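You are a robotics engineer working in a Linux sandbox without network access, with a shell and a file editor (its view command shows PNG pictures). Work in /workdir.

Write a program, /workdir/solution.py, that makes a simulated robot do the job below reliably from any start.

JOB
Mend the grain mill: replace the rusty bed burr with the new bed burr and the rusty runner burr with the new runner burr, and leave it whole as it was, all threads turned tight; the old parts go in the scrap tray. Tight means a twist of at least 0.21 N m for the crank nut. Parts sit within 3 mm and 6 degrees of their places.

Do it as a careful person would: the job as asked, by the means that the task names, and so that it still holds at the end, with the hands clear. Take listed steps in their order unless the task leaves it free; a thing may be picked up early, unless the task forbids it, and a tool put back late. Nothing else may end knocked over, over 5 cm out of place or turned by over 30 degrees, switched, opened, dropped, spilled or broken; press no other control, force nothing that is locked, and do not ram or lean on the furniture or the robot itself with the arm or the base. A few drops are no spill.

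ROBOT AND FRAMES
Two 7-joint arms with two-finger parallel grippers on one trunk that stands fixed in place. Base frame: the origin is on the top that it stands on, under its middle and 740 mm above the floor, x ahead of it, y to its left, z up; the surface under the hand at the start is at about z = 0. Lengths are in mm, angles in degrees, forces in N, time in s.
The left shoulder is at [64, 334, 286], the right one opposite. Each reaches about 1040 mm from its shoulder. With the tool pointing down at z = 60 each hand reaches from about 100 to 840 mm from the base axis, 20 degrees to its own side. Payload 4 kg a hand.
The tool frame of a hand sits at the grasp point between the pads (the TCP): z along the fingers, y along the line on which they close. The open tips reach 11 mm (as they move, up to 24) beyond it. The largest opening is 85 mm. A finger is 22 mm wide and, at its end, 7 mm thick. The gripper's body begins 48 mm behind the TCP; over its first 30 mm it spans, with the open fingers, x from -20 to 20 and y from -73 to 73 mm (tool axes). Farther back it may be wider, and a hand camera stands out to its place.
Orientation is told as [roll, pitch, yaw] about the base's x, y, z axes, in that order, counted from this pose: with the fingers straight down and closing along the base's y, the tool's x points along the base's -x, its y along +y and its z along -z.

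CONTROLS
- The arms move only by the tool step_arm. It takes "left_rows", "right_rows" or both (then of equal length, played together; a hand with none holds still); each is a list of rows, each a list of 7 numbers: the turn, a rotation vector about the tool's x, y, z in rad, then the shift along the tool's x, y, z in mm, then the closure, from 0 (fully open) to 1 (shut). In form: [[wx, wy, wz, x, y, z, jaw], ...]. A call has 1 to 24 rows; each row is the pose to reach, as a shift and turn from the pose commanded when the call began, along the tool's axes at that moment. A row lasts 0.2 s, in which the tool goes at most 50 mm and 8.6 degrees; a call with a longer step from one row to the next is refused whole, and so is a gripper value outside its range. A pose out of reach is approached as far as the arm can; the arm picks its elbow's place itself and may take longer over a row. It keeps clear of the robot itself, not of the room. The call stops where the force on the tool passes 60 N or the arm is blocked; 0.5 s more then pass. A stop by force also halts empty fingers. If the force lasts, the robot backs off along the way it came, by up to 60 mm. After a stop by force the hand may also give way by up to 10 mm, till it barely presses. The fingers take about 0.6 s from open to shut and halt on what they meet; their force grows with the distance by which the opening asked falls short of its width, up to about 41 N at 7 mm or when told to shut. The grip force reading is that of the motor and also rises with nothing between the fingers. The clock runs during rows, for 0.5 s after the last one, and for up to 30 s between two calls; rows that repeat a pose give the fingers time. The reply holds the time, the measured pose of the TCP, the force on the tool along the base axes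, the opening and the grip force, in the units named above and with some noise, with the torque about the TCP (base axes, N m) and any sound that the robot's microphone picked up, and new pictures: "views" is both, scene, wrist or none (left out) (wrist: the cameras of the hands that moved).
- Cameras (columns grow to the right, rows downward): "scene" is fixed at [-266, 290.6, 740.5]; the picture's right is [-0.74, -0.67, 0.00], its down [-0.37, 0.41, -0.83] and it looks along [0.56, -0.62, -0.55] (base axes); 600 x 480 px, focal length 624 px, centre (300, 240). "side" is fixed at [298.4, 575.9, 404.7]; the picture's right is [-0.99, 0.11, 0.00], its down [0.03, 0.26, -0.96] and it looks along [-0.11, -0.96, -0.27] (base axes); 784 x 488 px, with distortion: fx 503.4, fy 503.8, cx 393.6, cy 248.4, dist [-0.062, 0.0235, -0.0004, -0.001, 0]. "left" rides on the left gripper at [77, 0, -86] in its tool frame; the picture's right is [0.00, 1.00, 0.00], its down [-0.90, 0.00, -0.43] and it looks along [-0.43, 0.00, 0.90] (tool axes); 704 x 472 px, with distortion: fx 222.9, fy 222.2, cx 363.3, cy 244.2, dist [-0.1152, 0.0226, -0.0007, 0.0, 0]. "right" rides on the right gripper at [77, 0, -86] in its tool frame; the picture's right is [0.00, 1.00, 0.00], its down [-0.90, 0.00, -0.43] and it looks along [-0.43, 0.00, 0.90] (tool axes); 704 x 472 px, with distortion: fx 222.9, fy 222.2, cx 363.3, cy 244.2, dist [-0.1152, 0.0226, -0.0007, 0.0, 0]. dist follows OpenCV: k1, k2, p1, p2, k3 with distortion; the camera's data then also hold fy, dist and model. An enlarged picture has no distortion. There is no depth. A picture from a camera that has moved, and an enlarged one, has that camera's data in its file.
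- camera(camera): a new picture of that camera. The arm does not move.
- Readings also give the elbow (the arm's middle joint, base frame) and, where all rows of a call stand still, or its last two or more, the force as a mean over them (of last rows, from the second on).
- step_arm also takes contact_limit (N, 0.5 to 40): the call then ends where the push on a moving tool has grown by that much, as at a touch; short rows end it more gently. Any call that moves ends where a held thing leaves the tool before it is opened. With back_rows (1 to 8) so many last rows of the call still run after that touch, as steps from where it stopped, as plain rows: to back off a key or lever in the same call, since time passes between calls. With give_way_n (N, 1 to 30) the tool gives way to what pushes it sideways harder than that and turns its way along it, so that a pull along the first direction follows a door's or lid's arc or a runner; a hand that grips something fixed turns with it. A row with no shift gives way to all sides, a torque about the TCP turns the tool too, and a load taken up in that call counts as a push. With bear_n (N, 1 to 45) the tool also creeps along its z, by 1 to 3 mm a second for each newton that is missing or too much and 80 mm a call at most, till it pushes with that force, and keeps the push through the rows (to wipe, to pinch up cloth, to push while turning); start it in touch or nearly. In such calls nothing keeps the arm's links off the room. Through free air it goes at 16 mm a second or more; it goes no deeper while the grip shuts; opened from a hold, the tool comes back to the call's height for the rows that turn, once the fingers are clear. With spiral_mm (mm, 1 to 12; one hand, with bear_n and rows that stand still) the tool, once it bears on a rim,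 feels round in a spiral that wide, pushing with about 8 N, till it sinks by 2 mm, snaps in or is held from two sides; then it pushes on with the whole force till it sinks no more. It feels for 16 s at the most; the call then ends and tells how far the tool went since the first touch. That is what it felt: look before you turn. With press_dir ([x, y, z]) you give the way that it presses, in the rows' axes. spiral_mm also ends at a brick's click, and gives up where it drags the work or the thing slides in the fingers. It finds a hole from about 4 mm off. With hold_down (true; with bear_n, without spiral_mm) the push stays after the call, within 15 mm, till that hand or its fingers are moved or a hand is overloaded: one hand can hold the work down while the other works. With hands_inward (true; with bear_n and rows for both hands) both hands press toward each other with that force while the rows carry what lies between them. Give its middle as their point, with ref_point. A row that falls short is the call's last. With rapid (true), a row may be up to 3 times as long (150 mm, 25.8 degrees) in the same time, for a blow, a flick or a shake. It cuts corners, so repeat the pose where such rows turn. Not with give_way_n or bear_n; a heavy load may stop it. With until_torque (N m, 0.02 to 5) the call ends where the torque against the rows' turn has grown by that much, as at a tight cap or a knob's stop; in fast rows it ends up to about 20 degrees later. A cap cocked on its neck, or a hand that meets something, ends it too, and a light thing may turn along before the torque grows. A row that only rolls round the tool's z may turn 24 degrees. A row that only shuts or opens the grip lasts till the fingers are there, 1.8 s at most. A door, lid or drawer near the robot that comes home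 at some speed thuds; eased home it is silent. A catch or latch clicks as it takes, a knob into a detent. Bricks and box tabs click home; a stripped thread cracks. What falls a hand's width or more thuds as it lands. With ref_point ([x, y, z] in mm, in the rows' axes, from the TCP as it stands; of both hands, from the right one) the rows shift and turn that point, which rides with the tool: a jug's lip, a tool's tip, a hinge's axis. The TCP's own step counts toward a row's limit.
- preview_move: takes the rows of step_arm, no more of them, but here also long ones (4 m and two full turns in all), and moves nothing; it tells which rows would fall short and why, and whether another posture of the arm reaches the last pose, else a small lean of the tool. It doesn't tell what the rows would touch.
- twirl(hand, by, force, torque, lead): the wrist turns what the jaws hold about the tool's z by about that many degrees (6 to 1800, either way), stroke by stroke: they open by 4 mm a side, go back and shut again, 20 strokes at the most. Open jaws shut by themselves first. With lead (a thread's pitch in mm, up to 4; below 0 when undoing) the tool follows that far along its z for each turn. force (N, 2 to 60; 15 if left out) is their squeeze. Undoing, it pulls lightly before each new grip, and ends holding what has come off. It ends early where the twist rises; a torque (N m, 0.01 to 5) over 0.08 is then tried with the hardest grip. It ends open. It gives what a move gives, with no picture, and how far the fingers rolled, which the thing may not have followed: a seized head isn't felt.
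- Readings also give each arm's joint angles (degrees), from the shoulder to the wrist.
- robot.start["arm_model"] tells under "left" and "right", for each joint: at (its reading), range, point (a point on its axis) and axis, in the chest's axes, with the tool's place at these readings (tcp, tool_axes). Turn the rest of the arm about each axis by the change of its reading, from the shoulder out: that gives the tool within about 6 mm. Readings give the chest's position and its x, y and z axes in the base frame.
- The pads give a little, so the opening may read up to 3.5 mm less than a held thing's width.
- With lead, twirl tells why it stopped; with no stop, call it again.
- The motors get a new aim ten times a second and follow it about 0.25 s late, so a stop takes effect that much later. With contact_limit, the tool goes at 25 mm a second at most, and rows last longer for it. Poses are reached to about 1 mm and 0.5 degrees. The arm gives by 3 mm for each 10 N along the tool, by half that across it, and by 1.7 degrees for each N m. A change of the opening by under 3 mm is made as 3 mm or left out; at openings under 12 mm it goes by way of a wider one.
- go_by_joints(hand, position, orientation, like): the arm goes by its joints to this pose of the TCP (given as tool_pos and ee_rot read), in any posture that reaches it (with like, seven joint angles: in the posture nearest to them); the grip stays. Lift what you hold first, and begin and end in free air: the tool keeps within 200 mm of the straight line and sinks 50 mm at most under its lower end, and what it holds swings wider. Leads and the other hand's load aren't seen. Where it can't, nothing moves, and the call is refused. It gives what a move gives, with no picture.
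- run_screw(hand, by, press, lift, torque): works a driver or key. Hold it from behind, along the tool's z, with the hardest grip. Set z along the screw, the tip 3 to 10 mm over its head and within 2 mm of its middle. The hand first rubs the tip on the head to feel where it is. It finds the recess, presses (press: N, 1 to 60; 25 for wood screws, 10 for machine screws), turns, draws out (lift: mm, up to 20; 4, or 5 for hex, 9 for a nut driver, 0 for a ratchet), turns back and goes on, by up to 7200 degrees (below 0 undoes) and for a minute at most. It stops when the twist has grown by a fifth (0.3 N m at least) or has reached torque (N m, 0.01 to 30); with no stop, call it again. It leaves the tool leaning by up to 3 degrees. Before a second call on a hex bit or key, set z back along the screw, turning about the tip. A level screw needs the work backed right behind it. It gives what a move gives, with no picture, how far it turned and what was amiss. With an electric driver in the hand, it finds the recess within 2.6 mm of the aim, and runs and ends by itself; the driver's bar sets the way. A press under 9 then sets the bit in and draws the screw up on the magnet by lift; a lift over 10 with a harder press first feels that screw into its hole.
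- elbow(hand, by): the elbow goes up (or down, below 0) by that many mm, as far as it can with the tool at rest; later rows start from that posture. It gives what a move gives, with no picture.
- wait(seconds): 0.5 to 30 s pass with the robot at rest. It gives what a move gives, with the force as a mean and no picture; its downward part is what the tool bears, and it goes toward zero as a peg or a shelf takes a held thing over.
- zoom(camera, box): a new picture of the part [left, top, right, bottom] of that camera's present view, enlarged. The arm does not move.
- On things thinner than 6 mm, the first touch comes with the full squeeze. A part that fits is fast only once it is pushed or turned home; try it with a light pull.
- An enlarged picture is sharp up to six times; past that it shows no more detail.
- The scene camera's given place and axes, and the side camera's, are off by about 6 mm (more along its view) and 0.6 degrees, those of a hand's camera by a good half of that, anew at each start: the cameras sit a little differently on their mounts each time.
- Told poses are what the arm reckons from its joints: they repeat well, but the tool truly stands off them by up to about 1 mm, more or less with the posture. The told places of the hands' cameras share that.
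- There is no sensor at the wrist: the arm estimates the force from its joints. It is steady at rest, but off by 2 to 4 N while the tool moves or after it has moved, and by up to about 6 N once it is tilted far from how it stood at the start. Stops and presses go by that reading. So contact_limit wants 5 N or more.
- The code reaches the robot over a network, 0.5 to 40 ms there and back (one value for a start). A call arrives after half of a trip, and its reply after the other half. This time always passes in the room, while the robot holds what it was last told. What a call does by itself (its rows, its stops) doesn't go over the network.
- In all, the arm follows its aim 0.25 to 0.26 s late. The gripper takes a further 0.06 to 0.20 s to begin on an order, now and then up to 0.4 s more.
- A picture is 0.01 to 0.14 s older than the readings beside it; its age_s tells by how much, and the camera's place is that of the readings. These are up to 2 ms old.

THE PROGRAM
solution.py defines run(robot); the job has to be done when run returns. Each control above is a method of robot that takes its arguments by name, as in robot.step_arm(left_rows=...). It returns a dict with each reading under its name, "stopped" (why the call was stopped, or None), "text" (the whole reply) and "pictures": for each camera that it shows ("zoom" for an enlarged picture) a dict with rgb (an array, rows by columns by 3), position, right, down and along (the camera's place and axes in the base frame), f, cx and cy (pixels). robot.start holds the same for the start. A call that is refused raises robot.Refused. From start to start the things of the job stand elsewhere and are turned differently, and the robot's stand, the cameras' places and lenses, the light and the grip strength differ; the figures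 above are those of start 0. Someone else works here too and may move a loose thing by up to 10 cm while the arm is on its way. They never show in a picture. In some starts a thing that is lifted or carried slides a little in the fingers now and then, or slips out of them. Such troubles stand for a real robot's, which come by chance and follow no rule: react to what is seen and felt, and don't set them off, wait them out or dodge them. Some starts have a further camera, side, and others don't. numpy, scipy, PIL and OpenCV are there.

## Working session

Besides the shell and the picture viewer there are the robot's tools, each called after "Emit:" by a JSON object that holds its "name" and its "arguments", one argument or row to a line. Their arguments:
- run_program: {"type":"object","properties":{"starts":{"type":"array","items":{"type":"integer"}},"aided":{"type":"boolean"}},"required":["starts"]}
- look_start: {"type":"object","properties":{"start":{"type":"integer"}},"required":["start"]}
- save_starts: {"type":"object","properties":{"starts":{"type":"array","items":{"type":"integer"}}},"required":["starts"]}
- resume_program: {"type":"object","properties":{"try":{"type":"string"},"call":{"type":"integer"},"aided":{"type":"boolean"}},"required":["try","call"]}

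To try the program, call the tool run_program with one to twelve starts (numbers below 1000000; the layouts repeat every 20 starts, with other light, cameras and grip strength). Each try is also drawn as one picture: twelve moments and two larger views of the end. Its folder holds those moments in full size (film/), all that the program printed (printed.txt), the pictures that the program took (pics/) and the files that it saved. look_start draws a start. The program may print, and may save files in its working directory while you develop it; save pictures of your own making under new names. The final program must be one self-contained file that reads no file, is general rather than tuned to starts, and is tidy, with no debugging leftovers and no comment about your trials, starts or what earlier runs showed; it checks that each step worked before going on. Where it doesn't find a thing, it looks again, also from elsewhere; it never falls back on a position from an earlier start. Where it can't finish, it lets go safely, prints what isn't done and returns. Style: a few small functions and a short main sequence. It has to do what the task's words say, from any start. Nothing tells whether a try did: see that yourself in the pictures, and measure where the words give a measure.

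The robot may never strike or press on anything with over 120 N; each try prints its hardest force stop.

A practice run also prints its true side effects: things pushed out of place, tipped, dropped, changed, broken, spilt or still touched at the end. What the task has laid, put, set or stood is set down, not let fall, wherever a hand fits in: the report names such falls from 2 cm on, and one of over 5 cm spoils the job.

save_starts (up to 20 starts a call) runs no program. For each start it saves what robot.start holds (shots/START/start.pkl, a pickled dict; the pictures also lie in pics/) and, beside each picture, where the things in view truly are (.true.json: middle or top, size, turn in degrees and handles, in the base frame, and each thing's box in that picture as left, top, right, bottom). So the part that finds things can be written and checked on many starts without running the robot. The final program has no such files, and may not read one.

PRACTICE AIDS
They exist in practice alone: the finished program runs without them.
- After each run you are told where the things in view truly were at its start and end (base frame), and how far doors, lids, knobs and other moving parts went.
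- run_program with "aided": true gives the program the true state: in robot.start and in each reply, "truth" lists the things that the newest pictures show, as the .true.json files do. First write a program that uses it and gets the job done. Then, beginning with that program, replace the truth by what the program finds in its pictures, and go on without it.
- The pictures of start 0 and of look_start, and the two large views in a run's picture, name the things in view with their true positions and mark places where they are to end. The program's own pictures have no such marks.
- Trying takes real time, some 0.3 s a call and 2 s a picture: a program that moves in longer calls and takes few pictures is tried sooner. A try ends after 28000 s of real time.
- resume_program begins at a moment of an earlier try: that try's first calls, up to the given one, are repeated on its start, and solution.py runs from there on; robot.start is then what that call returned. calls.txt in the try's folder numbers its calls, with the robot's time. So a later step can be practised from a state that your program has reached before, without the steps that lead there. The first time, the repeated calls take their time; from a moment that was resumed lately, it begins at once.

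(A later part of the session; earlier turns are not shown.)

```bash
cd /workdir; cat src/h_job.py; cat tl.py; cat t_real.py
```

```text
# ---------------------------------------------------------------- the crank nut

PITCH = 1.25
THREAD = 7.5        # how far the nut rises till it is off
STROKE = 170.0


def nut_rise(bench):
    return max(bench.nut.pose[2, 3] - bench.nut.seat_z, 0)


def nut_grip(bench, turn):
    """The grip on the nut with the hand turned from straight ahead."""
    heading = bearing(bench.mill[:3, 3] - bench.left.shoulder) + turn - yaw_of(bench.nut.pose)
    return bench.nut.handles[0].grips(headings=[heading], tilts=[0])[0]


def roll(arm, angle, rise, **options):
    """Roll the hand clockwise about its own axis."""
    count = int(abs(angle) / 24) + 1
    jaw = 1 - arm.opening / 85
    return arm.step([[0, 0, np.radians(angle) * k / count, 0, 0, -rise * k / count, jaw] for k in range(1, count + 1)], **options)


def stroke(bench, angle, **options):
    """Take the nut anew and turn it along its thread, clockwise by angle; tells whether it was stopped."""
    arm, nut, turn = bench.left, bench.nut, np.sign(angle) * STROKE / 2
    width, grip = nut.handles[0].width, nut_grip(bench, turn)
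    if arm.part:
        arm.part = None
        arm.grip(width + 10)
        roll(arm, arm.polar(arm.tool)[3] - turn, (nut.pose @ grip)[2, 3] - arm.tool[2, 3])
        arm.settle(nut.pose @ grip)
        held = clasp(arm, nut, width)
    else:
        arm.opening = width + 16
        travel(bench, arm, shifted(nut.pose @ grip, 35 * UP))
        held = close_on(arm, nut, width, grip)
    if not held:
        nut.lose(nut.pose, "is not on the spindle")
    rise = nut_rise(bench)
    stopped = roll(arm, angle, max(-PITCH * angle / 360, -rise), **options)
    rise = np.clip(rise - PITCH * (turn - arm.polar(arm.tool)[3]) / 360, 0, THREAD)
    nut.pose = shifted(bench.seat(nut), rise * UP)
    LOG("rise %.2f" % rise)  # DEV
    return stopped


def comes_free(arm):
    """Try the held nut with a light pull."""
    tool, before = arm.tool, arm.read("contact_force")[2]
    arm.move(shifted(tool, 4 * UP), shifted(tool, 4 * UP))
    LOG("pull %.1f" % (arm.read("contact_force")[2] - before))  # DEV
    if arm.read("contact_force")[2] - before > -5:
        return True
    arm.move(tool)
    return False


def unscrew(bench):
    for _ in range(28):
        stroke(bench, -STROKE)
        if nut_rise(bench) > THREAD - 0.01 and comes_free(bench.left):
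            return lift_clear(bench, bench.left)
    raise Failed("the crank nut does not come off")


def is_tight(bench):
    """Turn the held nut on till the fingers slide round it, then measure the twist that it bears."""
    arm = bench.left
    stroke(bench, 45)
    arm.part, arm.opening = None, 45.0
    arm.call("twirl", hand=arm.side, by=90, force=60, torque=0.27, lead=PITCH)
    tight = "torque asked" in (arm.reading["stopped"] or "")
    arm.rise(40)
    return tight


def screw_on(bench):
    for _ in range(28):
        near = nut_rise(bench) < 1.5
        stopped = stroke(bench, STROKE, **({"until_torque": 0.35} if near else {}))
        if (stopped or nut_rise(bench) == 0) and is_tight(bench):
            bench.nut.pose = bench.seat(bench.nut)
            return
    raise Failed("the crank nut does not get tight")


# ---------------------------------------------------------------- the steps of the job

def fetch(bench, part):
    """Bring a part, with either hand and any grip, nearer to standing where the left hand takes it well."""
    hands = ((bench.left, bench.right), (bench.right, bench.left))
    for (arm, other), spread in product(hands, (ANYWHERE,) if lean_of(part.pose) > 45 else (NEARBY, ANYWHERE)):
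        park(bench, other)
        for attitudes in ways_up(bench, part, part.pose):
            goals = free_places(bench, arm, part, attitudes, spread)
            if any(take(bench, arm, part, handle, handle.tilts, goals) for handle in part.handles):
                return lay_aside(bench, arm, goals)
    for arm, other in hands if part.underside(part.pose) < 20 else ():
        park(bench, other)
        nudge(bench, arm, part)
    raise Failed(f"the {part.name} is out of reach")


def pick_up(bench, part, goals):
    """Get a part into the left hand so that it can be left at one of the goals."""
    for _ in range(7):
        park(bench, bench.right)
        if lean_of(part.pose) < 5 and take(bench, bench.left, part, part.handles[0], part.tilts, goals):
            return
        fetch(bench, part)
    raise Failed(f"the {part.name} cannot be taken as it must")


def take_off(bench, part):
    """Take a part off the mill and stand it on the table."""
    for _ in range(7):
        if lean_of(part.pose) < 5 and part.pose[2, 3] < 3:
            return
        if not bench.on_spindle(part.pose):
            fetch(bench, part)
            continue
        goals = free_places(bench, bench.left, part)
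        if part is bench.nut:
            unscrew(bench)
        else:
            pick_up(bench, part, goals)
        lay_aside(bench, bench.left, goals)
    raise Failed(f"the {part.name} does not stand on the table")


def scrap(bench, part):
    """Put a part into the tray."""
    goals = tray_places(bench, part)
    if (abs(part.hull(np.linalg.inv(bench.tray) @ part.pose)[:, :2]) > [101, 61]).any():
        pick_up(bench, part, goals)
        lay_in_tray(bench, bench.left)


def mount(bench, part):
    """Put a part on its seat in the mill."""
    arm = bench.left
    pick_up(bench, part, seats(bench, part))
    put_on(bench, arm)
    if part is bench.crank:
        square_up(arm)
    let_go(arm, TIP_Z + 20 - part.seat_z - part.handles[0].tip_z)
    seat = pose(bench.seat(part)[:3, 3], yaw_of(part.pose))
    score, found = sight(arm, part, seat, 3, 8)
    part.pose = pose(seat[:3, 3], yaw_of(found))
    if score < GOOD_FIT:
        part.lose(seat, "is not on its seat")


def fasten(bench, nut):
    """Put the nut on the spindle and turn it tight."""
    if not bench.on_spindle(nut.pose):
        pick_up(bench, nut, seats(bench, nut))
        put_on(bench, bench.left, THREAD)
        nut.pose = shifted(bench.seat(nut), THREAD * UP)
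    screw_on(bench)


def empty_hands(bench):
    """After a mishap, put down whatever is held."""
    for arm in (bench.left, bench.right):
        if arm.slipped:
            free_fingers(arm)
        elif arm.part and bench.on_spindle(arm.tool @ arm.hold) and arm.part.underside(arm.tool @ arm.hold) < TIP_Z:
            part = arm.part
            part.pose, part.missing = arm.tool @ arm.hold, True
            free_fingers(arm)
        elif arm.part:
            travel(bench, arm, arm.from_polar(-30 * arm.sign, 350, 330))
            arm.refused.clear()
            ways = ways_up(bench, arm.part, arm.part.pose)
            lay_aside(bench, arm, *(free_places(bench, arm, arm.part, way, spread) for way in ways for spread in (NEARBY, ANYWHERE)))


def persist(bench, action, *parts):
    """Do a step, starting it anew after a mishap."""
    for attempt in range(12):
        try:
            empty_hands(bench)
            if any(part.missing for part in parts):
                search(bench, *parts)
            elif attempt and bench.mill is not None:
                park(bench, bench.left)
            return action(bench, *parts)
        except Failed as mishap:
            print(mishap)
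            LOG("MISHAP", mishap)  # DEV
    raise Hopeless("it keeps going wrong")


def give_up(bench):
    """Put down whatever is held and draw the hands back."""
    try:
        empty_hands(bench)
    except (Failed, Hopeless):
        for arm in (bench.left, bench.right):
            if arm.part or arm.slipped:
                free_fingers(arm)


def run(robot):
    bench = Bench(Arm(robot, "left"), Arm(robot, "right"))
    steps = [(take_off, bench.nut), (take_off, bench.crank), (take_off, bench.hopper),
             (scrap, bench.old_runner), (scrap, bench.old_bed),
             (mount, bench.new_bed), (mount, bench.new_runner),
             (mount, bench.hopper), (mount, bench.crank), (fasten, bench.nut)]
    try:
        persist(bench, survey)
        while steps:
            STAGE(bench, *steps[0])  # DEV
            persist(bench, *steps[0])
            steps.pop(0)
            bench.left.refused.clear()
        bench.left.rise(60)
        EXTRA(bench.left)  # DEV
        print("the mill is mended")
    except Hopeless as trouble:
        print(f"{trouble}; not done:", ", ".join(f"{action.__name__} {part.name}" for action, part in steps))
        EXTRA(bench.left)  # DEV
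        give_up(bench)
    print("t", bench.left.reading["t"])  # DEV
# helpers for offline tests: load the sources without running anything
import sys,os,glob,re,pickle,time
sys.path.insert(0,'/workdir')
from viz import load
from stats import truth
os.makedirs('/workdir/tmp/off',exist_ok=True)
_src=''.join(open(f).read()+'\n\n' for f in sorted(glob.glob('/workdir/src/[a-y]_*.py')))
os.chdir('/workdir/tmp/off'); exec(_src); os.chdir('/workdir')
np.set_printoptions(suppress=True,precision=2,linewidth=200)
def mount_of(d):
    return pickle.load(open(sorted(glob.glob(d+'/state_*.pkl'))[0],'rb'))['mount']
def over(view,outline,where,col=(255,255,0),im=None):
    im=view.rgb[:,:,::-1].copy() if im is None else im
    for u in view.project(apply(where,outline[:,:3])): cv2.circle(im,tuple(int(x) for x in np.round(np.clip(u,-99,9999)*16)),20,col,-1,cv2.LINE_AA,4)
    return im
# run the survey's vision and one search round offline on saved pictures, with the present sources
import sys
__name__='x'; exec(open('t_wood.py').read()); LOG=print; SAVE=lambda *a:None
st,V=survey_views('runs/'+sys.argv[1]); b=Bench(type('A',(),dict(look=lambda s:V[-1]))(),None); hover=lambda *a:None; sight=lambda arm,p,g,s:(.5,g)
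b.mill=find(None,V[:3],'mill',MILL_MARKS,range(-45,45,9),.55); b.mill[:2,3]=st['mill'][:2,3]; note_mill(b,V[-6:-1]); t=time.time(); note_table(b,V[:-1]); print(b.bare.mean(),time.time()-t)
src=open('t_like.py').read(); exec(src[src.index('S=pickle'):src.index('def true_middle')])
for i in (52,87,55,69):
    b,part,views=setup(S[i],4); tried=[]; t=time.time()
    for n in (2,4): print(i,part.name,S[i]['truth']['centre'],[(round(p,2),q.round(),f) for p,q,f in leads(b,part,views[:n],tried)],'%.1fs'%(time.time()-t))
```

```bash
cd /workdir; cat src/g_handle.py
```

```text
# ---------------------------------------------------------------- finding and taking a part

GOOD_FIT = 0.25     # of an outline where the part is expected


def sight(arm, part, guess, span, turn=None):
    """Fit a part's outline to a close picture: its score and pose."""
    view = arm.zoom(apply(guess, part.outline[:, :3]), span + 4)
    if view is None:
        return 0.0, guess
    score, found = fit(view, part.outline, guess, span, min(part.period / 2, 45 if turn is None else turn))
    LOG("sight", part.name, "%.2f" % score, P(found), TRUE(part))  # DEV
    OVER(view, part.outline, found, part.name + " %.2f" % score, guess, arm)  # DEV
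    return score, found


def check_hold(arm):
    """See how the held part sits, as it may have slid down between the fingers; tells whether it shows."""
    part, guess = arm.part, arm.tool @ arm.hold
    view = arm.zoom(apply(guess, part.outline[:, :3]), 12)
    fits = [fit(view, part.outline, shifted(guess, -drop * UP), 6) for drop in np.arange(0, 10, 1.5)]
    worth = [score - 0.02 * (guess - found)[2, 3] - min(gap(guess, found) / 10, 0.4) ** 2 for score, found in fits]
    score, found = fit(view, part.outline, fits[np.argmax(worth)][1], 1.5, min(part.period / 2, 6))
    LOG("hold", part.name, "%.2f" % score, np.round((found - guess)[:3, 3], 1), np.round(worth, 2), TRUE(part))  # DEV
    OVER(view, part.outline, found, part.name + " %.2f" % score, guess, arm)  # DEV
    if score > GOOD_FIT:
        arm.hold = np.linalg.inv(arm.tool) @ found
    return score > GOOD_FIT


def look_past_hand(arm):
    """A picture that ends at the hand's own fingertips."""
    view = arm.look()
    view.rgb = view.rgb[:int(view.project(apply(arm.tool, np.array([12.0, 0, 12])))[1])]
    return view


def in_the_clear(view, heights, z):
    """Map of where a view shows a level, with none of the mapped heights before or behind it."""
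    cells = GRID + z * UP
    rays = (view.position - cells) / (view.position[2] - z)
    clear = [read_map(heights, cells + rays * (level - z)) <= level for level in np.arange(0, view.position[2] - 40, 10)]
    return np.all(clear, 0) * view.sample(np.ones(view.rgb.shape[:2]), view.project(cells))


def patches(bench, part, views, z):
    """Map of how plainly a level shows a patch of the part's colour and size, apart from the known things."""
    known = bench.obstacles() + placed(bench.tray, TRAY_INSIDE * (part.colour == "steel"))
    heights = ((beside(GRID, known) < 5) * np.float32(known)[:, 5]).max(2) * (z < PLATE_Z)
    clear = [in_the_clear(view, heights, z) for view in views]
    shown = sum(weight * view.plane(part.colour, z) for weight, view in zip(clear, views))

    def share(shape):
        kernel = shape(*np.meshgrid(*[np.arange(-36, 37) * CELL] * 2)).astype(float)
        return cv2.filter2D(shown, -1, kernel) / (cv2.filter2D(sum(clear), -1, kernel) + 0.7 * kernel.sum())
    return share(ring(0, 0.8 * part.radius)) - share(ring(1.8 * part.radius, 1.8 * part.radius + 12))


def leads(bench, part, views, tried):
    """Up to two new places worth a close look, on the table or on the mill: their promise, middle and floor."""
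    floors, on_mill = np.array([0, PLATE_Z, 160]), around(bench.mill, 75) & ~around(bench.mill, 30)
    levels = floors + part.middle[2] + 5
    weights = [bench.table & around(part.pose, 110 * len(views)), *[0.5 * on_mill * (len(views) > 2)] * 2]
    promise = np.array([weight * patches(bench, part, views, z) for weight, z in zip(weights, levels)])
    for _ in range(2):
        for point in tried:
            promise[abs(levels - point[2]) < 40] *= ~around(pose(point), 30)
        k, *cell = np.unravel_index(promise.argmax(), promise.shape)
        if promise.max() > 0.12:
            tried.append(GRID[tuple(cell)] + levels[k] * UP)
            yield promise.max(), tried[-1], floors[k]


def teeth(views, bed):
    """How plainly the top of a bed burr at this pose shows its 24 teeth; middling if no view faces it."""
    rings = apply(bed, np.array([unit(np.arange(360)).T * radius + 12 * UP for radius in (19, 21, 23, 25)]))
    shades = [np.log(view.sample(view.rgb, view.project(rings)) + 10).mean((0, 2))
              for view in views if (view.position - bed[:3, 3]) @ bed[:3, 2] > 70]
    return max((abs(np.fft.rfft(shade))[22:27].max() for shade in shades), default=1.5)


def settled(bench, part, where, views):
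    """A fitted pose, set straight where the part must be lying flat or sitting on the spindle."""
    if part in (bench.old_bed, bench.new_bed):
        ways = (where, where @ part.handles[1].foot)
        LOG("teeth", [(round(lean_of(way)), round(teeth(views, way), 1)) for way in ways])  # DEV
        where = min(ways, key=lean_of) if part is bench.old_bed else max(ways, key=partial(teeth, views))
    if lean_of(where) < 7:
        where = pose(where[:3, 3], yaw_of(where if part.period else part.pose))
        if bench.on_spindle(where):
            where[:2, 3] = bench.mill[:2, 3]
    drop = min(np.array([0, 18, PLATE_Z, part.seat_z]) - part.underside(where), key=abs)
    return shifted(where, drop * (abs(drop) < 3) * UP)


def examine(bench, part, point, floor):
    """Look at a point from three sides: how well the part fits there, in whatever attitude, and its pose."""
    arm, views = bench.left, []
    park(bench, bench.right)
    for _ in range(3):
        if hover(bench, arm, point, views):
            views += filter(None, [arm.zoom(point[None], np.linalg.norm(part.shell - part.middle, axis=1).max() + 30)])
    if len(views) < 2:
        return 0.0, part.pose
    score, found = fit_freely(views, part, point, floor)
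    EXAMINED(bench, part, point, floor, views, score, found)  # DEV
    return score * (beside(apply(found, part.middle), bench.fixtures()).min() > 0), settled(bench, part, found, views)


def rounds(bench, part):
    """Sets of leads: from where the part was last believed to be, from round the mill, then from all over."""
    arm, views, tried = bench.left, [], []
    seat = [(0.4, apply(bench.seat(part), part.middle) + 8 * UP, part.seat_z)]
    yield seat * (gap(part.pose, bench.mill) < 30)
    lookouts = [part.pose, bench.mill, *(arm.from_polar(*lookout) for lookout in LOOKOUTS)]
    for lookout in lookouts:
        for _ in range(2):
            hover(bench, arm, lookout[:3, 3] * [1, 1, 0], views[-1:])
            views.append(look_past_hand(arm))
            SEARCHED(bench, part, views[-1])  # DEV
        yield chain(leads(bench, part, views, tried), seat * (len(views) == 2 and gap(part.pose, bench.mill) >= 30))


def search(bench, part):
    """Find a missing part; a poorer fit will do once nothing better has shown from several sides."""
    best, where = 0.0, None
    park(bench, bench.right)
    for enough, some in zip((0.43, 0.39, 0.35, 0.33, 0.32, 0.31, 0.3), rounds(bench, part)):
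        for promise, point, floor in some:
            LOG("likely", part.name, "%.2f" % promise, np.round(point), TRUE(part))  # DEV
            score, found = examine(bench, part, point, floor)
            if score + promise / 4 > best:
                best, where = score + promise / 4, found
            if best > 0.43:
                break
        if best > enough:
            part.pose, part.missing = where, False
            return
    raise Hopeless(f"the {part.name} was not found")


def comforts(bench, arm, part, width, poses, grips):
    """How well each grip (columns) suits taking or leaving a part at each of these equally high poses (rows)."""
    poses, floor = np.array(poses), part.underside(poses[0])
    return np.vstack([bench.comfort(arm, part, width, (some[:, None] @ grips).reshape(-1, 4, 4), floor).reshape(len(some), -1)
                      for some in np.array_split(poses, len(poses) // 50 + 1)])


def plan_grip(bench, arm, part, width, grips, goals):
    """The best grip by which a part can be taken and left at one of the goals, or None."""
    taking = comforts(bench, arm, part, width, [part.pose], grips)[0]
    grips, taking = grips[taking > 0], taking[taking > 0]
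    if not len(grips) or not goals:
        return None
    ends, leaving = np.array(goals)[:, None] @ grips, comforts(bench, arm, part, width, goals, grips)
    LOG("plan", part.name, arm.side, "grips", len(grips), "pairs", (leaving > 0).sum())  # DEV
    scores = (leaving > 0) * bench.central(goals) * (np.minimum(taking, leaving) + 0.2 * (taking + leaving))
    at = best_in_reach(bench, arm, scores, np.broadcast_to(part.pose @ grips, ends.shape), ends)
    return None if at is None else grips[at[1]]


def clasp(arm, part, width):
    """Shut the fingers on a part; tells whether it is held."""
    arm.grip(width - 10)
    if not arm.feels(width):
        return False
    arm.part, arm.width, arm.hold = part, width, np.linalg.inv(arm.tool) @ part.pose
    return True


def close_on(arm, part, width, grip):
    """Come down round a part and grip it; tells whether it is held."""
    tool = part.pose @ grip
    touched = arm.move(tool, stride=5, contact_limit=8)
    if not touched or arm.tool[2, 3] < tool[2, 3] + 3:
        arm.settle(shifted(tool, (arm.tool[2, 3] + 1.5 - tool[2, 3]) * touched * UP))
        if clasp(arm, part, width):
            arm.hold[1, 3] = np.linalg.inv(grip)[1, 3]
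            return True
        arm.grip(width + 16)
    arm.refused.append(tool)
    arm.rise(part.height + 20)
    return False


def lift_clear(bench, arm):
    """Raise the held part off the spindle or whatever it lies on."""
    where = arm.tool @ arm.hold
    rise = TIP_Z + 10 - where[2, 3] if bench.on_spindle(where) else 30
    if rise > 3 and arm.rise(rise):
        raise Failed(f"the {arm.part.name} is stuck")


def take(bench, arm, part, handle, tilts, goals):
    """Pick a part up so that it can be left at one of the goals; tells whether the arm can."""
    for _ in range(4):
        grip = plan_grip(bench, arm, part, handle.width, handle.grips(tilts=tilts), goals)
        if grip is None:
            return False
        known, seated = part.pose, bench.on_spindle(part.pose)
        across, height = (known @ grip)[:3, 1], max(TIP_Z + 20 - known[2, 3] - handle.tip_z, 30) if seated else 80
        above = pose(height * (UP - across[2] * across))
        arm.opening = handle.width + 16
        travel(bench, arm, above @ known @ grip)
        score, found = sight(arm, part, known, *((3, 8) if seated else (12, 45) if lean_of(known) < 5 else (5, 4)))
        if score > GOOD_FIT:
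            part.pose = shifted(found, known[:3, 3] - found[:3, 3]) if seated else found
        elif not seated and lean_of(known) < 5:
            part.lose(known, "is not where it was")
        if gap(known, part.pose) < 8 and abs(wrap(yaw_of(known) - yaw_of(part.pose))) < 10:
            arm.move(above @ part.pose @ grip)
            if close_on(arm, part, handle.width, grip):
                lift_clear(bench, arm)
                return True
    part.lose(part.pose, "could not be gripped")


def let_go(arm, rise):
    part, arm.part = arm.part, None
    part.pose = arm.tool @ arm.hold
    arm.grip(arm.width + 16)
    arm.rise(rise)


def free_fingers(arm):
    """Set down whatever is between the fingers right where it is, open them and draw back."""
    arm.part, arm.slipped = None, False
    arm.grip(arm.opening)
    if arm.read("grip_width") > arm.opening + 2:
        arm.move(shifted(arm.tool, (20 - arm.tool[2, 3]) * UP), stride=5, contact_limit=6)
    arm.grip(arm.width + 16)
    arm.rise(80)


# ---------------------------------------------------------------- laying a part down

UPRIGHT = (np.eye(4),)
LEFT_FRONT = np.array([250.0, 100, 0])  # where the left hand works best
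NEAREST, NEARBY, ANYWHERE = 0, 15, 99   # by how much a spot may be worse than the best


def ways_up(bench, part, where):
    """The attitudes in which to put down a part that lies so: a quarter turn nearer to upright, or else the same."""
    spins = range(0, 360, 180 if part is bench.crank else 60)
    sides = [pose([0, 0, 0], roll=90) @ pose([0, 0, 0], spin) for spin in spins]
    same = [shifted(where, -where[:3, 3])]
    return [sides, same] if lean_of(where) > 150 else [UPRIGHT, same] if lean_of(where) > 45 else [UPRIGHT]


def free_room(bench, part, points):
    """Level distance from a 2-D array of points to all that is not known to be bare table."""
    bare = cv2.distanceTransform(bench.bare.astype(np.uint8), cv2.DIST_L2, 5) * CELL
    return np.minimum(read_map(bare, points), beside(points, bench.obstacles(part)).min(2))


def free_spots(bench, arm, part, size, spread):
    """Bare spots near the mill, off the way to the tray, where this arm and the left one work with ease."""
    spots, shunned = GRID[::10, ::10].reshape(-1, 3), bench.fixtures() + placed(bench.tray, TRAY_INSIDE)
    room = np.min([free_room(bench, part, spots[None])[0], beside(spots, shunned).min(1) - 35, spots[:, 0] - 40], 0)
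    spots, room = spots[room > size + 14], room[room > size + 14]
    if not len(spots):
        raise Failed(f"there is no room for the {part.name}")
    grips = part.handles[0].grips(headings=range(0, 360, 20), tilts=part.tilts[-1:] if arm is bench.left else (0, 20))
    ease = [np.sort(comforts(bench, hand, part, part.handles[0].width, [*map(pose, spots)], grips))[:, -5:].mean(1)
            for hand in {arm, bench.left}]
    worth = 1.5 * np.min(ease, 0) + np.minimum(room - size, 40) / 2 - np.linalg.norm(spots - bench.mill[:3, 3], axis=1) / 12
    chosen = []
    for k in np.argsort(-worth):
        if worth[k] >= worth.max() - spread and all(np.linalg.norm(spots[k] - spot) > 80 for spot in chosen):
            chosen.append(spots[k])
    return chosen[:30]


def onward_ease(bench, part, poses):
    """How well the left hand can go on with a part from each of these poses: to mount it or to turn it further up."""
    if lean_of(poses[0]) < 45:
        handle = part.handles[0]
        return comforts(bench, bench.left, part, handle.width, poses, handle.grips(tilts=part.tilts[-1:])).max(1)
    goals, ease = free_places(bench, bench.left, part, ways_up(bench, part, poses[0])[0], ANYWHERE), np.zeros(len(poses))
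    for handle in part.handles:
        grips = handle.grips()
        leaving = comforts(bench, bench.left, part, handle.width, goals, grips).max(0)
        taking = comforts(bench, bench.left, part, handle.width, poses, grips[leaving > 0])
        ease = np.maximum(ease, np.minimum(taking, leaving[leaving > 0]).max(1, initial=0))
    return np.minimum(ease, 25)


def free_places(bench, arm, part, attitudes=UPRIGHT, spread=NEAREST):
    """Poses for a part on the table, from which the left hand can take it again and go on with it."""
    size = 40 if lean_of(attitudes[0]) > 45 or part is bench.crank else part.radius
    turns = [pose([0, 0, 0], yaw) @ attitude for attitude in attitudes for yaw in range(0, 360, 20)]
    hulls = carried(np.array(turns), part.shell)
    offsets = (hulls.min(1) + hulls.max(1) * [1, 1, 0]) / [2, 2, 1]
    goals = np.array([shifted(turn, spot - offset) for spot in free_spots(bench, arm, part, size, spread)
                      for turn, offset in zip(turns, offsets)])
    ease = onward_ease(bench, part, goals) - 99 * (free_room(bench, part, carried(goals, part.shell[::2])).min(1) < 10)
    return list(goals[ease >= min(0.7 * ease.max(), ease.max())])


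def tray_places(bench, part):
    """Poses in the tray: its far end for the tall runner, any free spot for the bed."""
    away = np.sign((bench.tray[:3, 3] - bench.left.shoulder) @ bench.tray[:3, 0])
    along = (32, 55) if part is bench.old_runner else (-64, -55, -40, -20, 40, 55, 64)
    spots = apply(bench.tray, np.array([[away * u, v, 4] for u in along for v in (0, -16, 16)]))
    room = beside(spots, bench.obstacles(part)).min(1)
    spots = spots[room > min(part.radius + 9, room.max() - 3)]
    return [pose(spot, yaw) for spot in spots for yaw in range(0, 360, 30)]


def best_goal(bench, arm, *choices):
    """The goal at which the arm can best leave what it holds, from the first list that has one."""
    for goals in filter(None, choices):
        tools = np.array(goals) @ np.linalg.inv(arm.hold)
        scores = bench.comfort(arm, arm.part, arm.width, tools, arm.part.underside(goals[0]) - 1)
        at = best_in_reach(bench, arm, scores * bench.central(goals)[:, 0], tools)
        if at is not None:
            return goals[at[0]]
    raise Failed(f"the {arm.part.name} cannot be brought to its place")


def stand_off(bench, arm, goal, z, back):
    """Hold the part at a height, short of its goal where there is room, so that the camera sees both."""
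    tool = shifted(goal, (z - arm.part.underside(goal)) * UP) @ np.linalg.inv(arm.hold)
    tools = np.array([shifted(tool, -back * k * unit(tool_angles(tool)[0])) for k in (1, 0.7, 0.4, 0)])
    room = np.minimum(clearance(tools, hand_balls(arm.width), bench.obstacles(arm.part)), 4 * arm.reach(tools))
    travel(bench, arm, tools[(np.minimum(room, 20) * arm.trust(tools).round()).argmax()])


def lower(bench, arm, goal):
    """Set the held part down at a goal; tells whether nothing was in the way."""
    part, tipped = arm.part, lean_of(arm.part.pose) > 45
    travel(bench, arm, shifted(goal @ np.linalg.inv(arm.hold), 40 * UP))
    if not tipped:
        check_hold(arm)
    tool = goal @ np.linalg.inv(arm.hold)
    touched = arm.move(shifted(tool, -8 * UP), stride=5, contact_limit=6)
    LOG("set down at", P(arm.tool @ arm.hold), "short %.1f" % (arm.tool[2, 3] - tool[2, 3]))  # DEV
    if not touched or arm.tool[2, 3] > tool[2, 3] + 9:
        arm.refused.append(tool)
        arm.rise(40)
        return False
    let_go(arm, 70)
    score, part.pose = sight(arm, part, goal, 10, 10)
    if tipped or score < GOOD_FIT:
        score, part.pose = examine(bench, part, apply(goal, part.middle), 0)
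    if score < GOOD_FIT:
        part.lose(goal, "is not where it was put")
    return True


def looks_bare(bench, arm, goal):
    """Look past the held part at its goal; a hand that leans far cannot see it and has to feel."""
    if abs(tool_angles(goal @ np.linalg.inv(arm.hold))[1]) > 40 or lean_of(goal) > 45:
        return True
    stand_off(bench, arm, goal, 110, arm.part.radius + 14)
    view, spot = arm.look(), apply(goal, arm.part.core[None]) * [1, 1, 0]
    LOG("spot wood %.2f black %.2f" % (view.shows("wood", spot).mean(), view.shows("black", spot).mean()))  # DEV
    return (view.shows("wood", spot) + view.shows("black", spot)).mean() > 0.4     # the hand and the crank are black


def lay_aside(bench, arm, *choices):
    """Put the held part on the table, at a goal from the first list that has one in reach."""
    goal = best_goal(bench, arm, *choices)
    if not looks_bare(bench, arm, goal) or not lower(bench, arm, goal):
        bench.bare &= ~around(goal, 40)
        raise Failed(f"something lies where the {arm.part.name} was to go")


def lay_in_tray(bench, arm):
    """See where the tray stands now, and set the held part down in it."""
    for z, back in ((140, 110), (250, 140)):
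        stand_off(bench, arm, best_goal(bench, arm, tray_places(bench, arm.part)), z, back)
        view = arm.look()
        score, tray = fit(view, TRAY_RIM, bench.tray, 105, 15)
        steel = view.shows("steel", apply(tray, TRAY_RIM[None, :, :3] * 0.7)).mean()
        LOG("tray again %.2f steel %.2f" % (score, steel), P(tray))  # DEV
        if score > 0.3 and steel > 0.3:
            bench.tray = tray
            if lower(bench, arm, best_goal(bench, arm, tray_places(bench, arm.part))):
                return
    raise Failed("no free place was found in the scrap tray")


def pushes(bench, arm, part):
    """Pushes along the table with shut fingers: for each its worth and the hand's first and last pose.

    Where there is no room behind the part, the fingers come down on it and drag it.
    """
    balls, others = hand_balls(0), bench.obstacles(part)
    body, middle = part.balls(part.pose), apply(part.pose, part.core).mean(0) * [1, 1, 0]
    fingers = Handle(0, 0).grips(headings=range(0, 360, 30), tilts=(-30, -15, 0, 15, 30))
    for way, back, length in product(unit(np.arange(0, 360, 15)).T, (-22, -12, 10, 22, 40), (40, 70)):
        along, aside = np.array([way, np.cross(UP, way)]) @ (body[:, :3] - middle).T
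        rears = np.where(abs(aside) < body[:, 3] + 7, along - body[:, 3], 0)
        height = part.underside(part.pose) + 3 if back > 0 else body[rears.argmin(), 2]
        track = part.hull(part.pose) + np.outer([0, 0.3, 0.6, 1], length * way)[:, None]
        rooms = beside(track, others).min((1, 2))
        if rooms.min() > min(rooms[0], 0) - 15:      # it may have to slide along something
            first, halfway, last = (pose(middle + (rears.min() + by) * way + height * UP) @ fingers
                                    for by in np.linspace(-back, length - min(back, 7), 3))
            margin = np.min([clearance(first, balls, bench.obstacles() if back > 0 else others), arm.reach(first),
                             clearance(halfway, balls, others), clearance(last, balls, others),
                             arm.reach(pose(90 * UP) @ last)], 0)
            gain = min(free_room(bench, part, track[-1:]).min(), 50) + length / 7 * way @ unit(bearing(LEFT_FRONT - middle))
            at = margin.argmax()
            yield (margin[at] > 1) * (30 + gain + min(margin[at], 10) + 20 * (back > 0)), first[at], last[at]


def nudge(bench, arm, part):
    """Push a part that no grip suits to where there is more room, if the arm can; it is missing after that."""
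    worth, firsts, lasts = map(np.array, zip((0, arm.tool, arm.tool), *pushes(bench, arm, part)))
    at = best_in_reach(bench, arm, worth, firsts, lasts)
    if at is None:
        return
    first, shift = firsts[at], (lasts - firsts)[at][:3, 3]
    arm.opening = 0.0
    travel(bench, arm, shifted(first, 90 * UP))
    arm.move(first, stride=5, contact_limit=8)
    if arm.tool[2, 3] < first[2, 3] + part.height / 2:
        arm.move(shifted(arm.tool, shift), stride=5, contact_limit=16)
    arm.refused.append(first)
    arm.rise(90)
    LOG("nudged by", np.round(shift), arm.side, "at z %.0f" % first[2, 3], "from", P(part.pose))  # DEV
    part.lose(shifted(part.pose, shift * 0.7), "had to be pushed clear")


# ---------------------------------------------------------------- putting a part on the spindle

def seats(bench, part):
    """Where a part may go; the crank has to suit the runner's square as it stands."""
    if part is bench.crank:
        return [bench.seat(part) @ pose([0, 0, 0], wrap(yaw_of(bench.new_runner.pose) - part.yaw, 90))]
    step = 10 if part is bench.nut else part.period or 360
    return [bench.seat(part) @ pose([0, 0, 0], yaw) for yaw in range(0, 360, step)]


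def aim(bench, arm, goal):
    """Measure the held part against the spindle's tip: the tool pose that puts it at its goal."""
    part = arm.part
    stand_off(bench, arm, goal, TIP_Z + 10, part.radius + 14)
    if not check_hold(arm):
        raise Failed(f"the {part.name} has shifted in the fingers")
    tip = pose(bench.mill[:3, 3] + TIP_Z * UP)
    view = arm.zoom(tip[None, :3, 3], 14)
    score, tip = fit(view, TIP, tip, 2.5)
    LOG("tip %.2f" % score, np.round(tip[:2, 3] - bench.mill[:2, 3], 2))  # DEV
    if score > 0.4:
        goal = shifted(goal, (tip[:3, 3] - goal[:3, 3]) * [1, 1, 0])
    return goal @ np.linalg.inv(arm.hold)


def press_down(arm, force, rows=None, **options):
    down = (-UP @ arm.tool[:3, :3]).tolist()
    arm.step(rows or arm.rows([arm.tool] * 5), bear_n=force, press_dir=down, **options)


def swung(arm, yaw):
    """The tool pose that turns the held part about its own axis."""
    middle = (arm.tool @ arm.hold)[:3, 3]
    return pose(middle, yaw) @ pose(-middle) @ arm.tool


def slide_on(bench, arm, tool):
    """Lower the held part along the spindle to this tool pose; tells whether it got there."""
    def short():
        return arm.tool[2, 3] - tool[2, 3]
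    above = shifted(tool, short() * UP)
    arm.move(above, stride=20)
    arm.settle(above)
    for _ in range(4):
        arm.move(shifted(arm.tool, -(short() + 4) * UP), stride=5, contact_limit=8)
        LOG("short %.1f" % short())  # DEV
        if short() < 1.5:
            return True
        before = short()
        press_down(arm, 10, spiral_mm=2.5)
        LOG("after spiral short %.1f" % short())  # DEV
        if short() > before - 2 and arm.part.period:
            press_down(arm, 8, arm.rows([swung(arm, yaw) for yaw in (1.5, 3, 4.5, 3, 0, -1.5, -3, -4.5, -3, 0)]))
            LOG("after wiggle short %.1f" % short())  # DEV
        if short() < 1.5 or short() > before - 2:
            return short() < 4.5    # whatever could catch it lies higher than that
    return False


def put_on(bench, arm, rest=0.0):
    """Put the held part on the spindle, down to rest above its seat."""
    for _ in range(2):
        goal = best_goal(bench, arm, seats(bench, arm.part))
        if slide_on(bench, arm, shifted(aim(bench, arm, goal), rest * UP)):
            return
        lift_clear(bench, arm)
    raise Failed(f"the {arm.part.name} does not go on")


def square_up(arm):
    """Turn the seated part that is still held to how it was."""
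    score, found = sight(arm, arm.part, arm.tool @ arm.hold, 3, 8)
    off = wrap(arm.part.yaw + 1 - yaw_of(found), arm.part.period)
    if score > GOOD_FIT and abs(off) > 1.5:
        arm.move(swung(arm, off), stride=5)
```

```bash
cd /workdir; cat t_mock.py; cat t_like.py; cat tmp/h_drop3.py | head -70
```

```text
import sys,os,pickle,glob,time
sys.path.insert(0,'/workdir')
from stats import truth
from viz import load
TR={s:truth(s) for s in range(20)}; ST={s:pickle.load(open(f'shots/{s}/start.pkl','rb')) for s in range(20)}
src=open('solution.py').read(); os.makedirs('tmp/mock',exist_ok=True); os.chdir('tmp/mock')
exec(src)
LOGCALL=lambda *a:None; OVER=lambda *a:None; EXTRA=lambda *a:None; SAVE=lambda *a:None; STAGE=lambda b,a,p:LOG('=====',a.__name__,p.name)
class Mock:
    class Refused(Exception): pass
    def __init__(s,k):
        s.start=dict(ST[k]); s.state={x:tool_pose(s.start[x+'_tool_pos'],180) for x in('left','right')}; s.t=0; s.w={'left':85,'right':85}; s.bench=None; s.calls=0; s.minroom=99; s.maxz=0
    def reply(s,stopped=None):
        r=dict(t=s.t,stopped=stopped,text='')
        for x,T in s.state.items():
            h,t,ro=tool_angles(T); r.update({x+'_tool_pos':T[:3,3].copy(),x+'_ee_rot':[ro,t,h-180],x+'_grip_width':s.w[x],x+'_joint angles':[0]*7,x+'_finger_force':30,x+'_contact_force':[0,0,0],x+'_wrist_torque':[0,0,.5 if s.w[x]<30 else 0]})
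        return r
    def go_by_joints(s,hand,position,orientation,like): s.state[hand]=tool_pose(position,orientation[2]+180); s.t+=4; return s.reply()
    def twirl(s,**k): return s.reply('torque asked')
    def preview_move(s,**k):
        rows=np.array(list(k.values())[0]); R=Rotation.from_rotvec(np.vstack([[0,0,0],rows[:,:3]]))
        if np.degrees((R[:-1].inv()*R[1:]).magnitude()).sum()>720 or np.linalg.norm(np.diff(np.vstack([[0,0,0],rows[:,3:6]]),axis=0),axis=1).sum()>4000: print('preview too long')
        return dict(text='every row is in reach')
    def step_arm(s,**k):
        x='left' if 'left_rows' in k else 'right'; rows=k[x+'_rows']; assert 1<=len(rows)<=24; B=s.state[x]; prev=B; s.calls+=1; arm=getattr(s.bench,x)
        for r in rows:
            D=np.eye(4); D[:3,:3]=Rotation.from_rotvec(r[:3]).as_matrix(); D[:3,3]=r[3:6]; T=B@D; d=np.linalg.inv(prev)@T
            rv=np.degrees(Rotation.from_matrix(d[:3,:3]).as_rotvec()); L=np.linalg.norm(d[:3,3])
            assert L<=50 and (np.linalg.norm(rv)<=8.6 or (np.hypot(*rv[:2])<.1 and abs(rv[2])<=24.001)),(rv,L)
            s.t+=max(.2,L/25 if 'contact_limit' in k else 0,abs(rv[2])/70); prev=T; w=85*(1-r[6])
            if w<s.w[x]-1 or w>s.w[x]: 
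                s.w[x]=w
                for p in s.bench.parts:
                    for h in p.handles:
                        if abs(h.width-10-w)<.1: s.w[x]=h.width-1
            if arm.part and 'contact_limit' in k:
                W=T@arm.hold; floor=arm.part.seat_z+(7.5 if arm.part is s.bench.nut else 0) if s.bench.on_spindle(W) else 0
                if W[2,3]<floor: s.state[x]=shifted(T,(floor-W[2,3])*UP); s.t+=.5; return s.reply('force')
            if arm.reach(T[None])[0]<-2 and s.t>10: LOG('REACH',arm.reach(T[None]),np.round(arm.polar(T))); s.minroom=min(s.minroom,arm.reach(T[None])[0])
        s.state[x]=prev; s.t+=.5; return s.reply()
class V:
    def shows(s,*a): return np.ones(3)
Arm.look=lambda s:V(); Arm.zoom=lambda *a:None
sight=lambda arm,part,guess,span,turn=None:(1,guess)
fit=lambda v,o,g,*a:(1,g)
check_hold=lambda arm:True
match=lambda *a,**k:(0,np.eye(4))
def survey(b):
    r=b.left.robot; r.bench=b; T=TR[K]; M=np.array(T['mill hopper']['centre'])*[1,1,0]
    b.right.unfold(*PARKING['right']); b.right.parked=True; b.left.unfold(*LOOKOUTS[0])
    b.mill=pose(M); b.tray=pose(M+[40,-290,0],90); L=T.get('mill leaflet',dict(centre=[500,-100,0],yaw=-90))
    b.others=placed(pose(np.array(L['centre'])*[1,1,0],L['yaw']+90)@pose([-97,0,0]),LEAFLET_SOLIDS)+[(*(M[:2]+[130,280]),0,0,25,60,0),(*(M[:2]+[130,460]),0,0,60,110,0)]
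    for p in b.parts:
        p.yaw=-90; p.pose=b.seat(p)
        if p.name in T and 'new' in p.name: p.pose=pose(np.array(T[p.name]['centre'])*[1,1,0],T[p.name]['yaw'])
    b.bare=(GRID_X<M[0]+440)&(GRID_X>-60)&(abs(GRID_Y-M[1])<600)
for K in [int(a) for a in sys.argv[1:]] or range(20):
    _LOG=open(f'log{K}.txt','w'); t=time.time(); r=Mock(K); print(K,end=' '); run(r); _LOG.close()
    L=open(f'log{K}.txt').read().split('\n'); pl=[(l.split(),n.split()) for l,n in zip(L,L[1:]) if l.startswith('plan')]
    print('    calls',r.calls,'reach',round(r.minroom),'%.0fs'%(time.time()-t),' '.join('%s%s:%s'%(w[1][0]+w[2][0],'R' if 'right' in w else '',n[1][:2] if n[0]=='try' else '-') for w,n in pl), 'travel',min(float(l.split()[2]) for l in L if l.startswith('travel')))
# rank of the true place among the candidates of likely_place
import sys
exec(open('tl.py').read())
if len(sys.argv)>1 and sys.argv[1].endswith('.py'): exec(open(sys.argv.pop(1)).read())
S=pickle.load(open('tmp/searches.pkl','rb'))
class A: pass
def setup(s,n):
    W=[pickle.load(open(f,'rb')) for f in s['files'][:n]]; w=W[0]
    b=Bench(None,None); b.mill,b.tray,b.others=w['mill'],w['tray'],w['others']
    st=[f for f in glob.glob(s['dir']+'/state_*.pkl')]; st=min(st,key=os.path.getmtime); b.bare=pickle.load(open(st,'rb'))['bare']
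    for p,(q,m) in zip(b.parts,w['parts']): p.pose,p.missing=q,m
    part=[p for p in b.parts if p.name==s['name']][0]
    views=[]
    for w in W:
        v=View({**w['picture'],'rgb':w['picture']['rgb'].astype(np.float32)},w['mount']); v.rgb=v.rgb[:275]; views.append(v)
    return b,part,views
def true_middle(s,part):
    c=np.array(s['truth']['centre'],float)
    return c
sel=[int(a) for a in sys.argv[1:]] or range(len(S))
for i in sel:
    s=S[i]
    if s['truth']['centre'][2]<-20: continue
    b,part,views=setup(s,6); c=true_middle(s,part); tried=[]; out=[]; ok=False
    for n in range(2,len(views)+1,2):
        for _ in range(2):
            score,place,floor=likely_place(b,part,views[:n],tried)
            if score<globals().get('LOW',.3): out.append('(%.2f)'%score); break
            d=np.linalg.norm((place-c)[:2]); ok=d<(55 if part.name=='crank' else 32) and abs(place[2]-c[2])<45
            out.append(('*%.2f'%score) if ok else '%.2f@%d,%d,%d'%(score,*place)); tried.append(place)
            if ok: break
        if ok: break
        out.append('|')
    print(i,s['dir'][5:].replace('_start',' '),s['name'],np.round(c).astype(int),round(s['truth']['tilt']),' '.join(out),'' if ok else 'MISSED',flush=True)
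LAYOUTS={0: [190.0, -180.0, 305.0, -182.0], 1: [290.0, -130.0, 157.0, 74.0], 2: [240.0, -180.0, 104.0, -111.0], 3: [340.0, 70.0, 152.0, 208.0], 4: [190.0, -130.0, 9.0, -130.0], 5: [190.0, -180.0, 214.0, -25.0], 6: [140.0, -80.0, 43.0, -205.0], 7: [240.0, -130.0, 209.0, 154.0], 8: [140.0, -30.0, 69.0, 142.0], 9: [240.0, -80.0, 156.0, 249.0], 10: [240.0, -180.0, 301.0, -46.0], 11: [340.0, 70.0, 163.0, 293.0], 12: [290.0, -130.0, 154.0, 90.0], 13: [190.0, -80.0, 106.0, 87.0], 14: [240.0, -30.0, 249.0, 198.0], 15: [240.0, -130.0, 238.0, 116.0], 16: [340.0, 70.0, 180.0, 225.0], 17: [240.0, -130.0, 207.0, 81.0], 18: [290.0, -130.0, 174.0, 11.0], 19: [340.0, -30.0, 282.0, 278.0]}
import random, traceback
TIME_LIMIT = 950.0
_F = dict(rows=None, armed=None); _rng = random.Random(0)
def TNAME(part): return {"hopper": "mill hopper", "crank": "mill crank"}.get(part.name, part.name)
_lift, _step, _search = lift_clear, Arm.step, search
def lift_clear(bench, arm):
    if _F["armed"] is arm.part:
        where = arm.tool @ arm.hold
        seated = bench.on_spindle(where)
        _F["rows"] = (_rng.randint(1, 8) + int(max(TIP_Z - where[2, 3], 0) / 20)) if seated else _rng.randint(6, 26); _F["armed"] = None
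    _lift(bench, arm)
def step(self, rows, **options):
    if self.part and _F["rows"] is not None:
        n = _F["rows"]; _F["rows"] -= len(rows)
        if n < len(rows):
            _F["rows"] = None; rows = [list(r) for r in rows[:n + 3]]
            for r in rows[n:]: r[6] = max(1 - (self.width + 14) / 85, 0)
            LOG("DROP", self.part.name, "row", n)
    elif not self.part: _F["rows"] = None
    return _step(self, rows, **options)
Arm.step = step
def off_truth(part):
    t = _TRUTH.get(TNAME(part))
    middle = apply(part.pose, np.array([41.0 * (part.name == "crank"), 0, part.height / 2]))
    lean = lean_of(part.pose); dl = abs(lean - t["tilt"])
    if len(part.handles) == 2 and "new bed" not in part.name and "runner" not in part.name: dl = min(dl, abs(180 - lean - t["tilt"]))
    return np.linalg.norm(middle - t["centre"]), dl
def search(bench, part):
    LOGPIC(bench.left, bench.left.robot.camera(camera="scene"))
    try: _search(bench, part)
    except Hopeless as e: LOG("SEARCH", e)
    t = _TRUTH.get(TNAME(part))
    if not part.missing:
        LOG("FOUND" if max(off_truth(part)) < 8 else "WRONG", part.name, "err %.1f lean err %.1f" % off_truth(part), P(part.pose), t); return
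    LOG("NOTFOUND", part.name, P(part.pose), t)
    if t["centre"][2] > -20:
        c = np.array(t["centre"], float)
        if part.name == "crank": c -= 41 * unit(t["yaw"])
        sc, part.pose = examine(bench, part, c + [_rng.uniform(-6, 6) for _ in range(3)], 0 if c[2] < 70 else PLATE_Z if c[2] < 150 else 160); part.missing = sc < .25
        if not part.missing and max(off_truth(part)) < 8:
            LOG("FOUND with help", part.name, "err %.1f lean err %.1f" % off_truth(part)); return
    part.missing = True; bench.others.append((*t["centre"][:2], 0, 0, 60, t["centre"][2] + 45, 0))
    raise Hopeless("lost " + part.name)
def tumble(bench, part):
    if getattr(part, "tumbled", False): return
    arm = bench.left; handle = part.handles[2 if part is bench.crank else 0]
    if not take(bench, arm, part, handle, (45, 54), free_places(bench, arm, part, UPRIGHT, 3)):
        fetch(bench, part); raise Failed("fetched first")
    spot = free_spots(bench, arm, part, 70, 0)[0]; az, r = arm.polar(pose(spot))[:2]
    tilt = -65 if len(part.handles) == 2 else _rng.choice([-30, -50, -65])
    tools = np.array([arm.from_polar(az, r, 170, turn, tilt) for turn in range(-100, 101, 10)])
    tool = tools[np.minimum(arm.reach(tools), clearance(pose(-60 * UP) @ tools, hand_balls(85), bench.obstacles(part))).argmax()]
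    travel(bench, arm, tool)
    b = hand_balls(85); low = (apply(arm.tool, b[:, :3])[:, 2] - b[:, 3]).min()
    arm.rise(-min(part.underside(arm.tool @ arm.hold) - 25, low - 15))
    part.tumbled = True; LOG("TUMBLE", part.name, P(arm.tool @ arm.hold)); arm.opening = 85.0; arm.grip(85)
def drags(bench, arm, part):
    """Pushes along the table with shut fingers: for each its worth and the hand's first and last pose.

    Where there is no room behind the part, the fingers come down on it and drag it.
    """
    balls, others = hand_balls(0), bench.obstacles(part)
    body, middle = part.balls(part.pose), apply(part.pose, part.core).mean(0) * [1, 1, 0]
    fingers = Handle(0, 0).grips(headings=range(0, 360, 30), tilts=(-30, -15, 0, 15, 30))
    for way, back, length in product(unit(np.arange(0, 360, 15)).T, (-22, -12), (40, 70)):
        along, aside = np.array([way, np.cross(UP, way)]) @ (body[:, :3] - middle).T
        rears = np.where(abs(aside) < body[:, 3] + 7, along - body[:, 3], 0)
        height = part.underside(part.pose) + 3 if back > 0 else body[rears.argmin(), 2]
        track = part.hull(part.pose) + np.outer([0, 0.3, 0.6, 1], length * way)[:, None]
```

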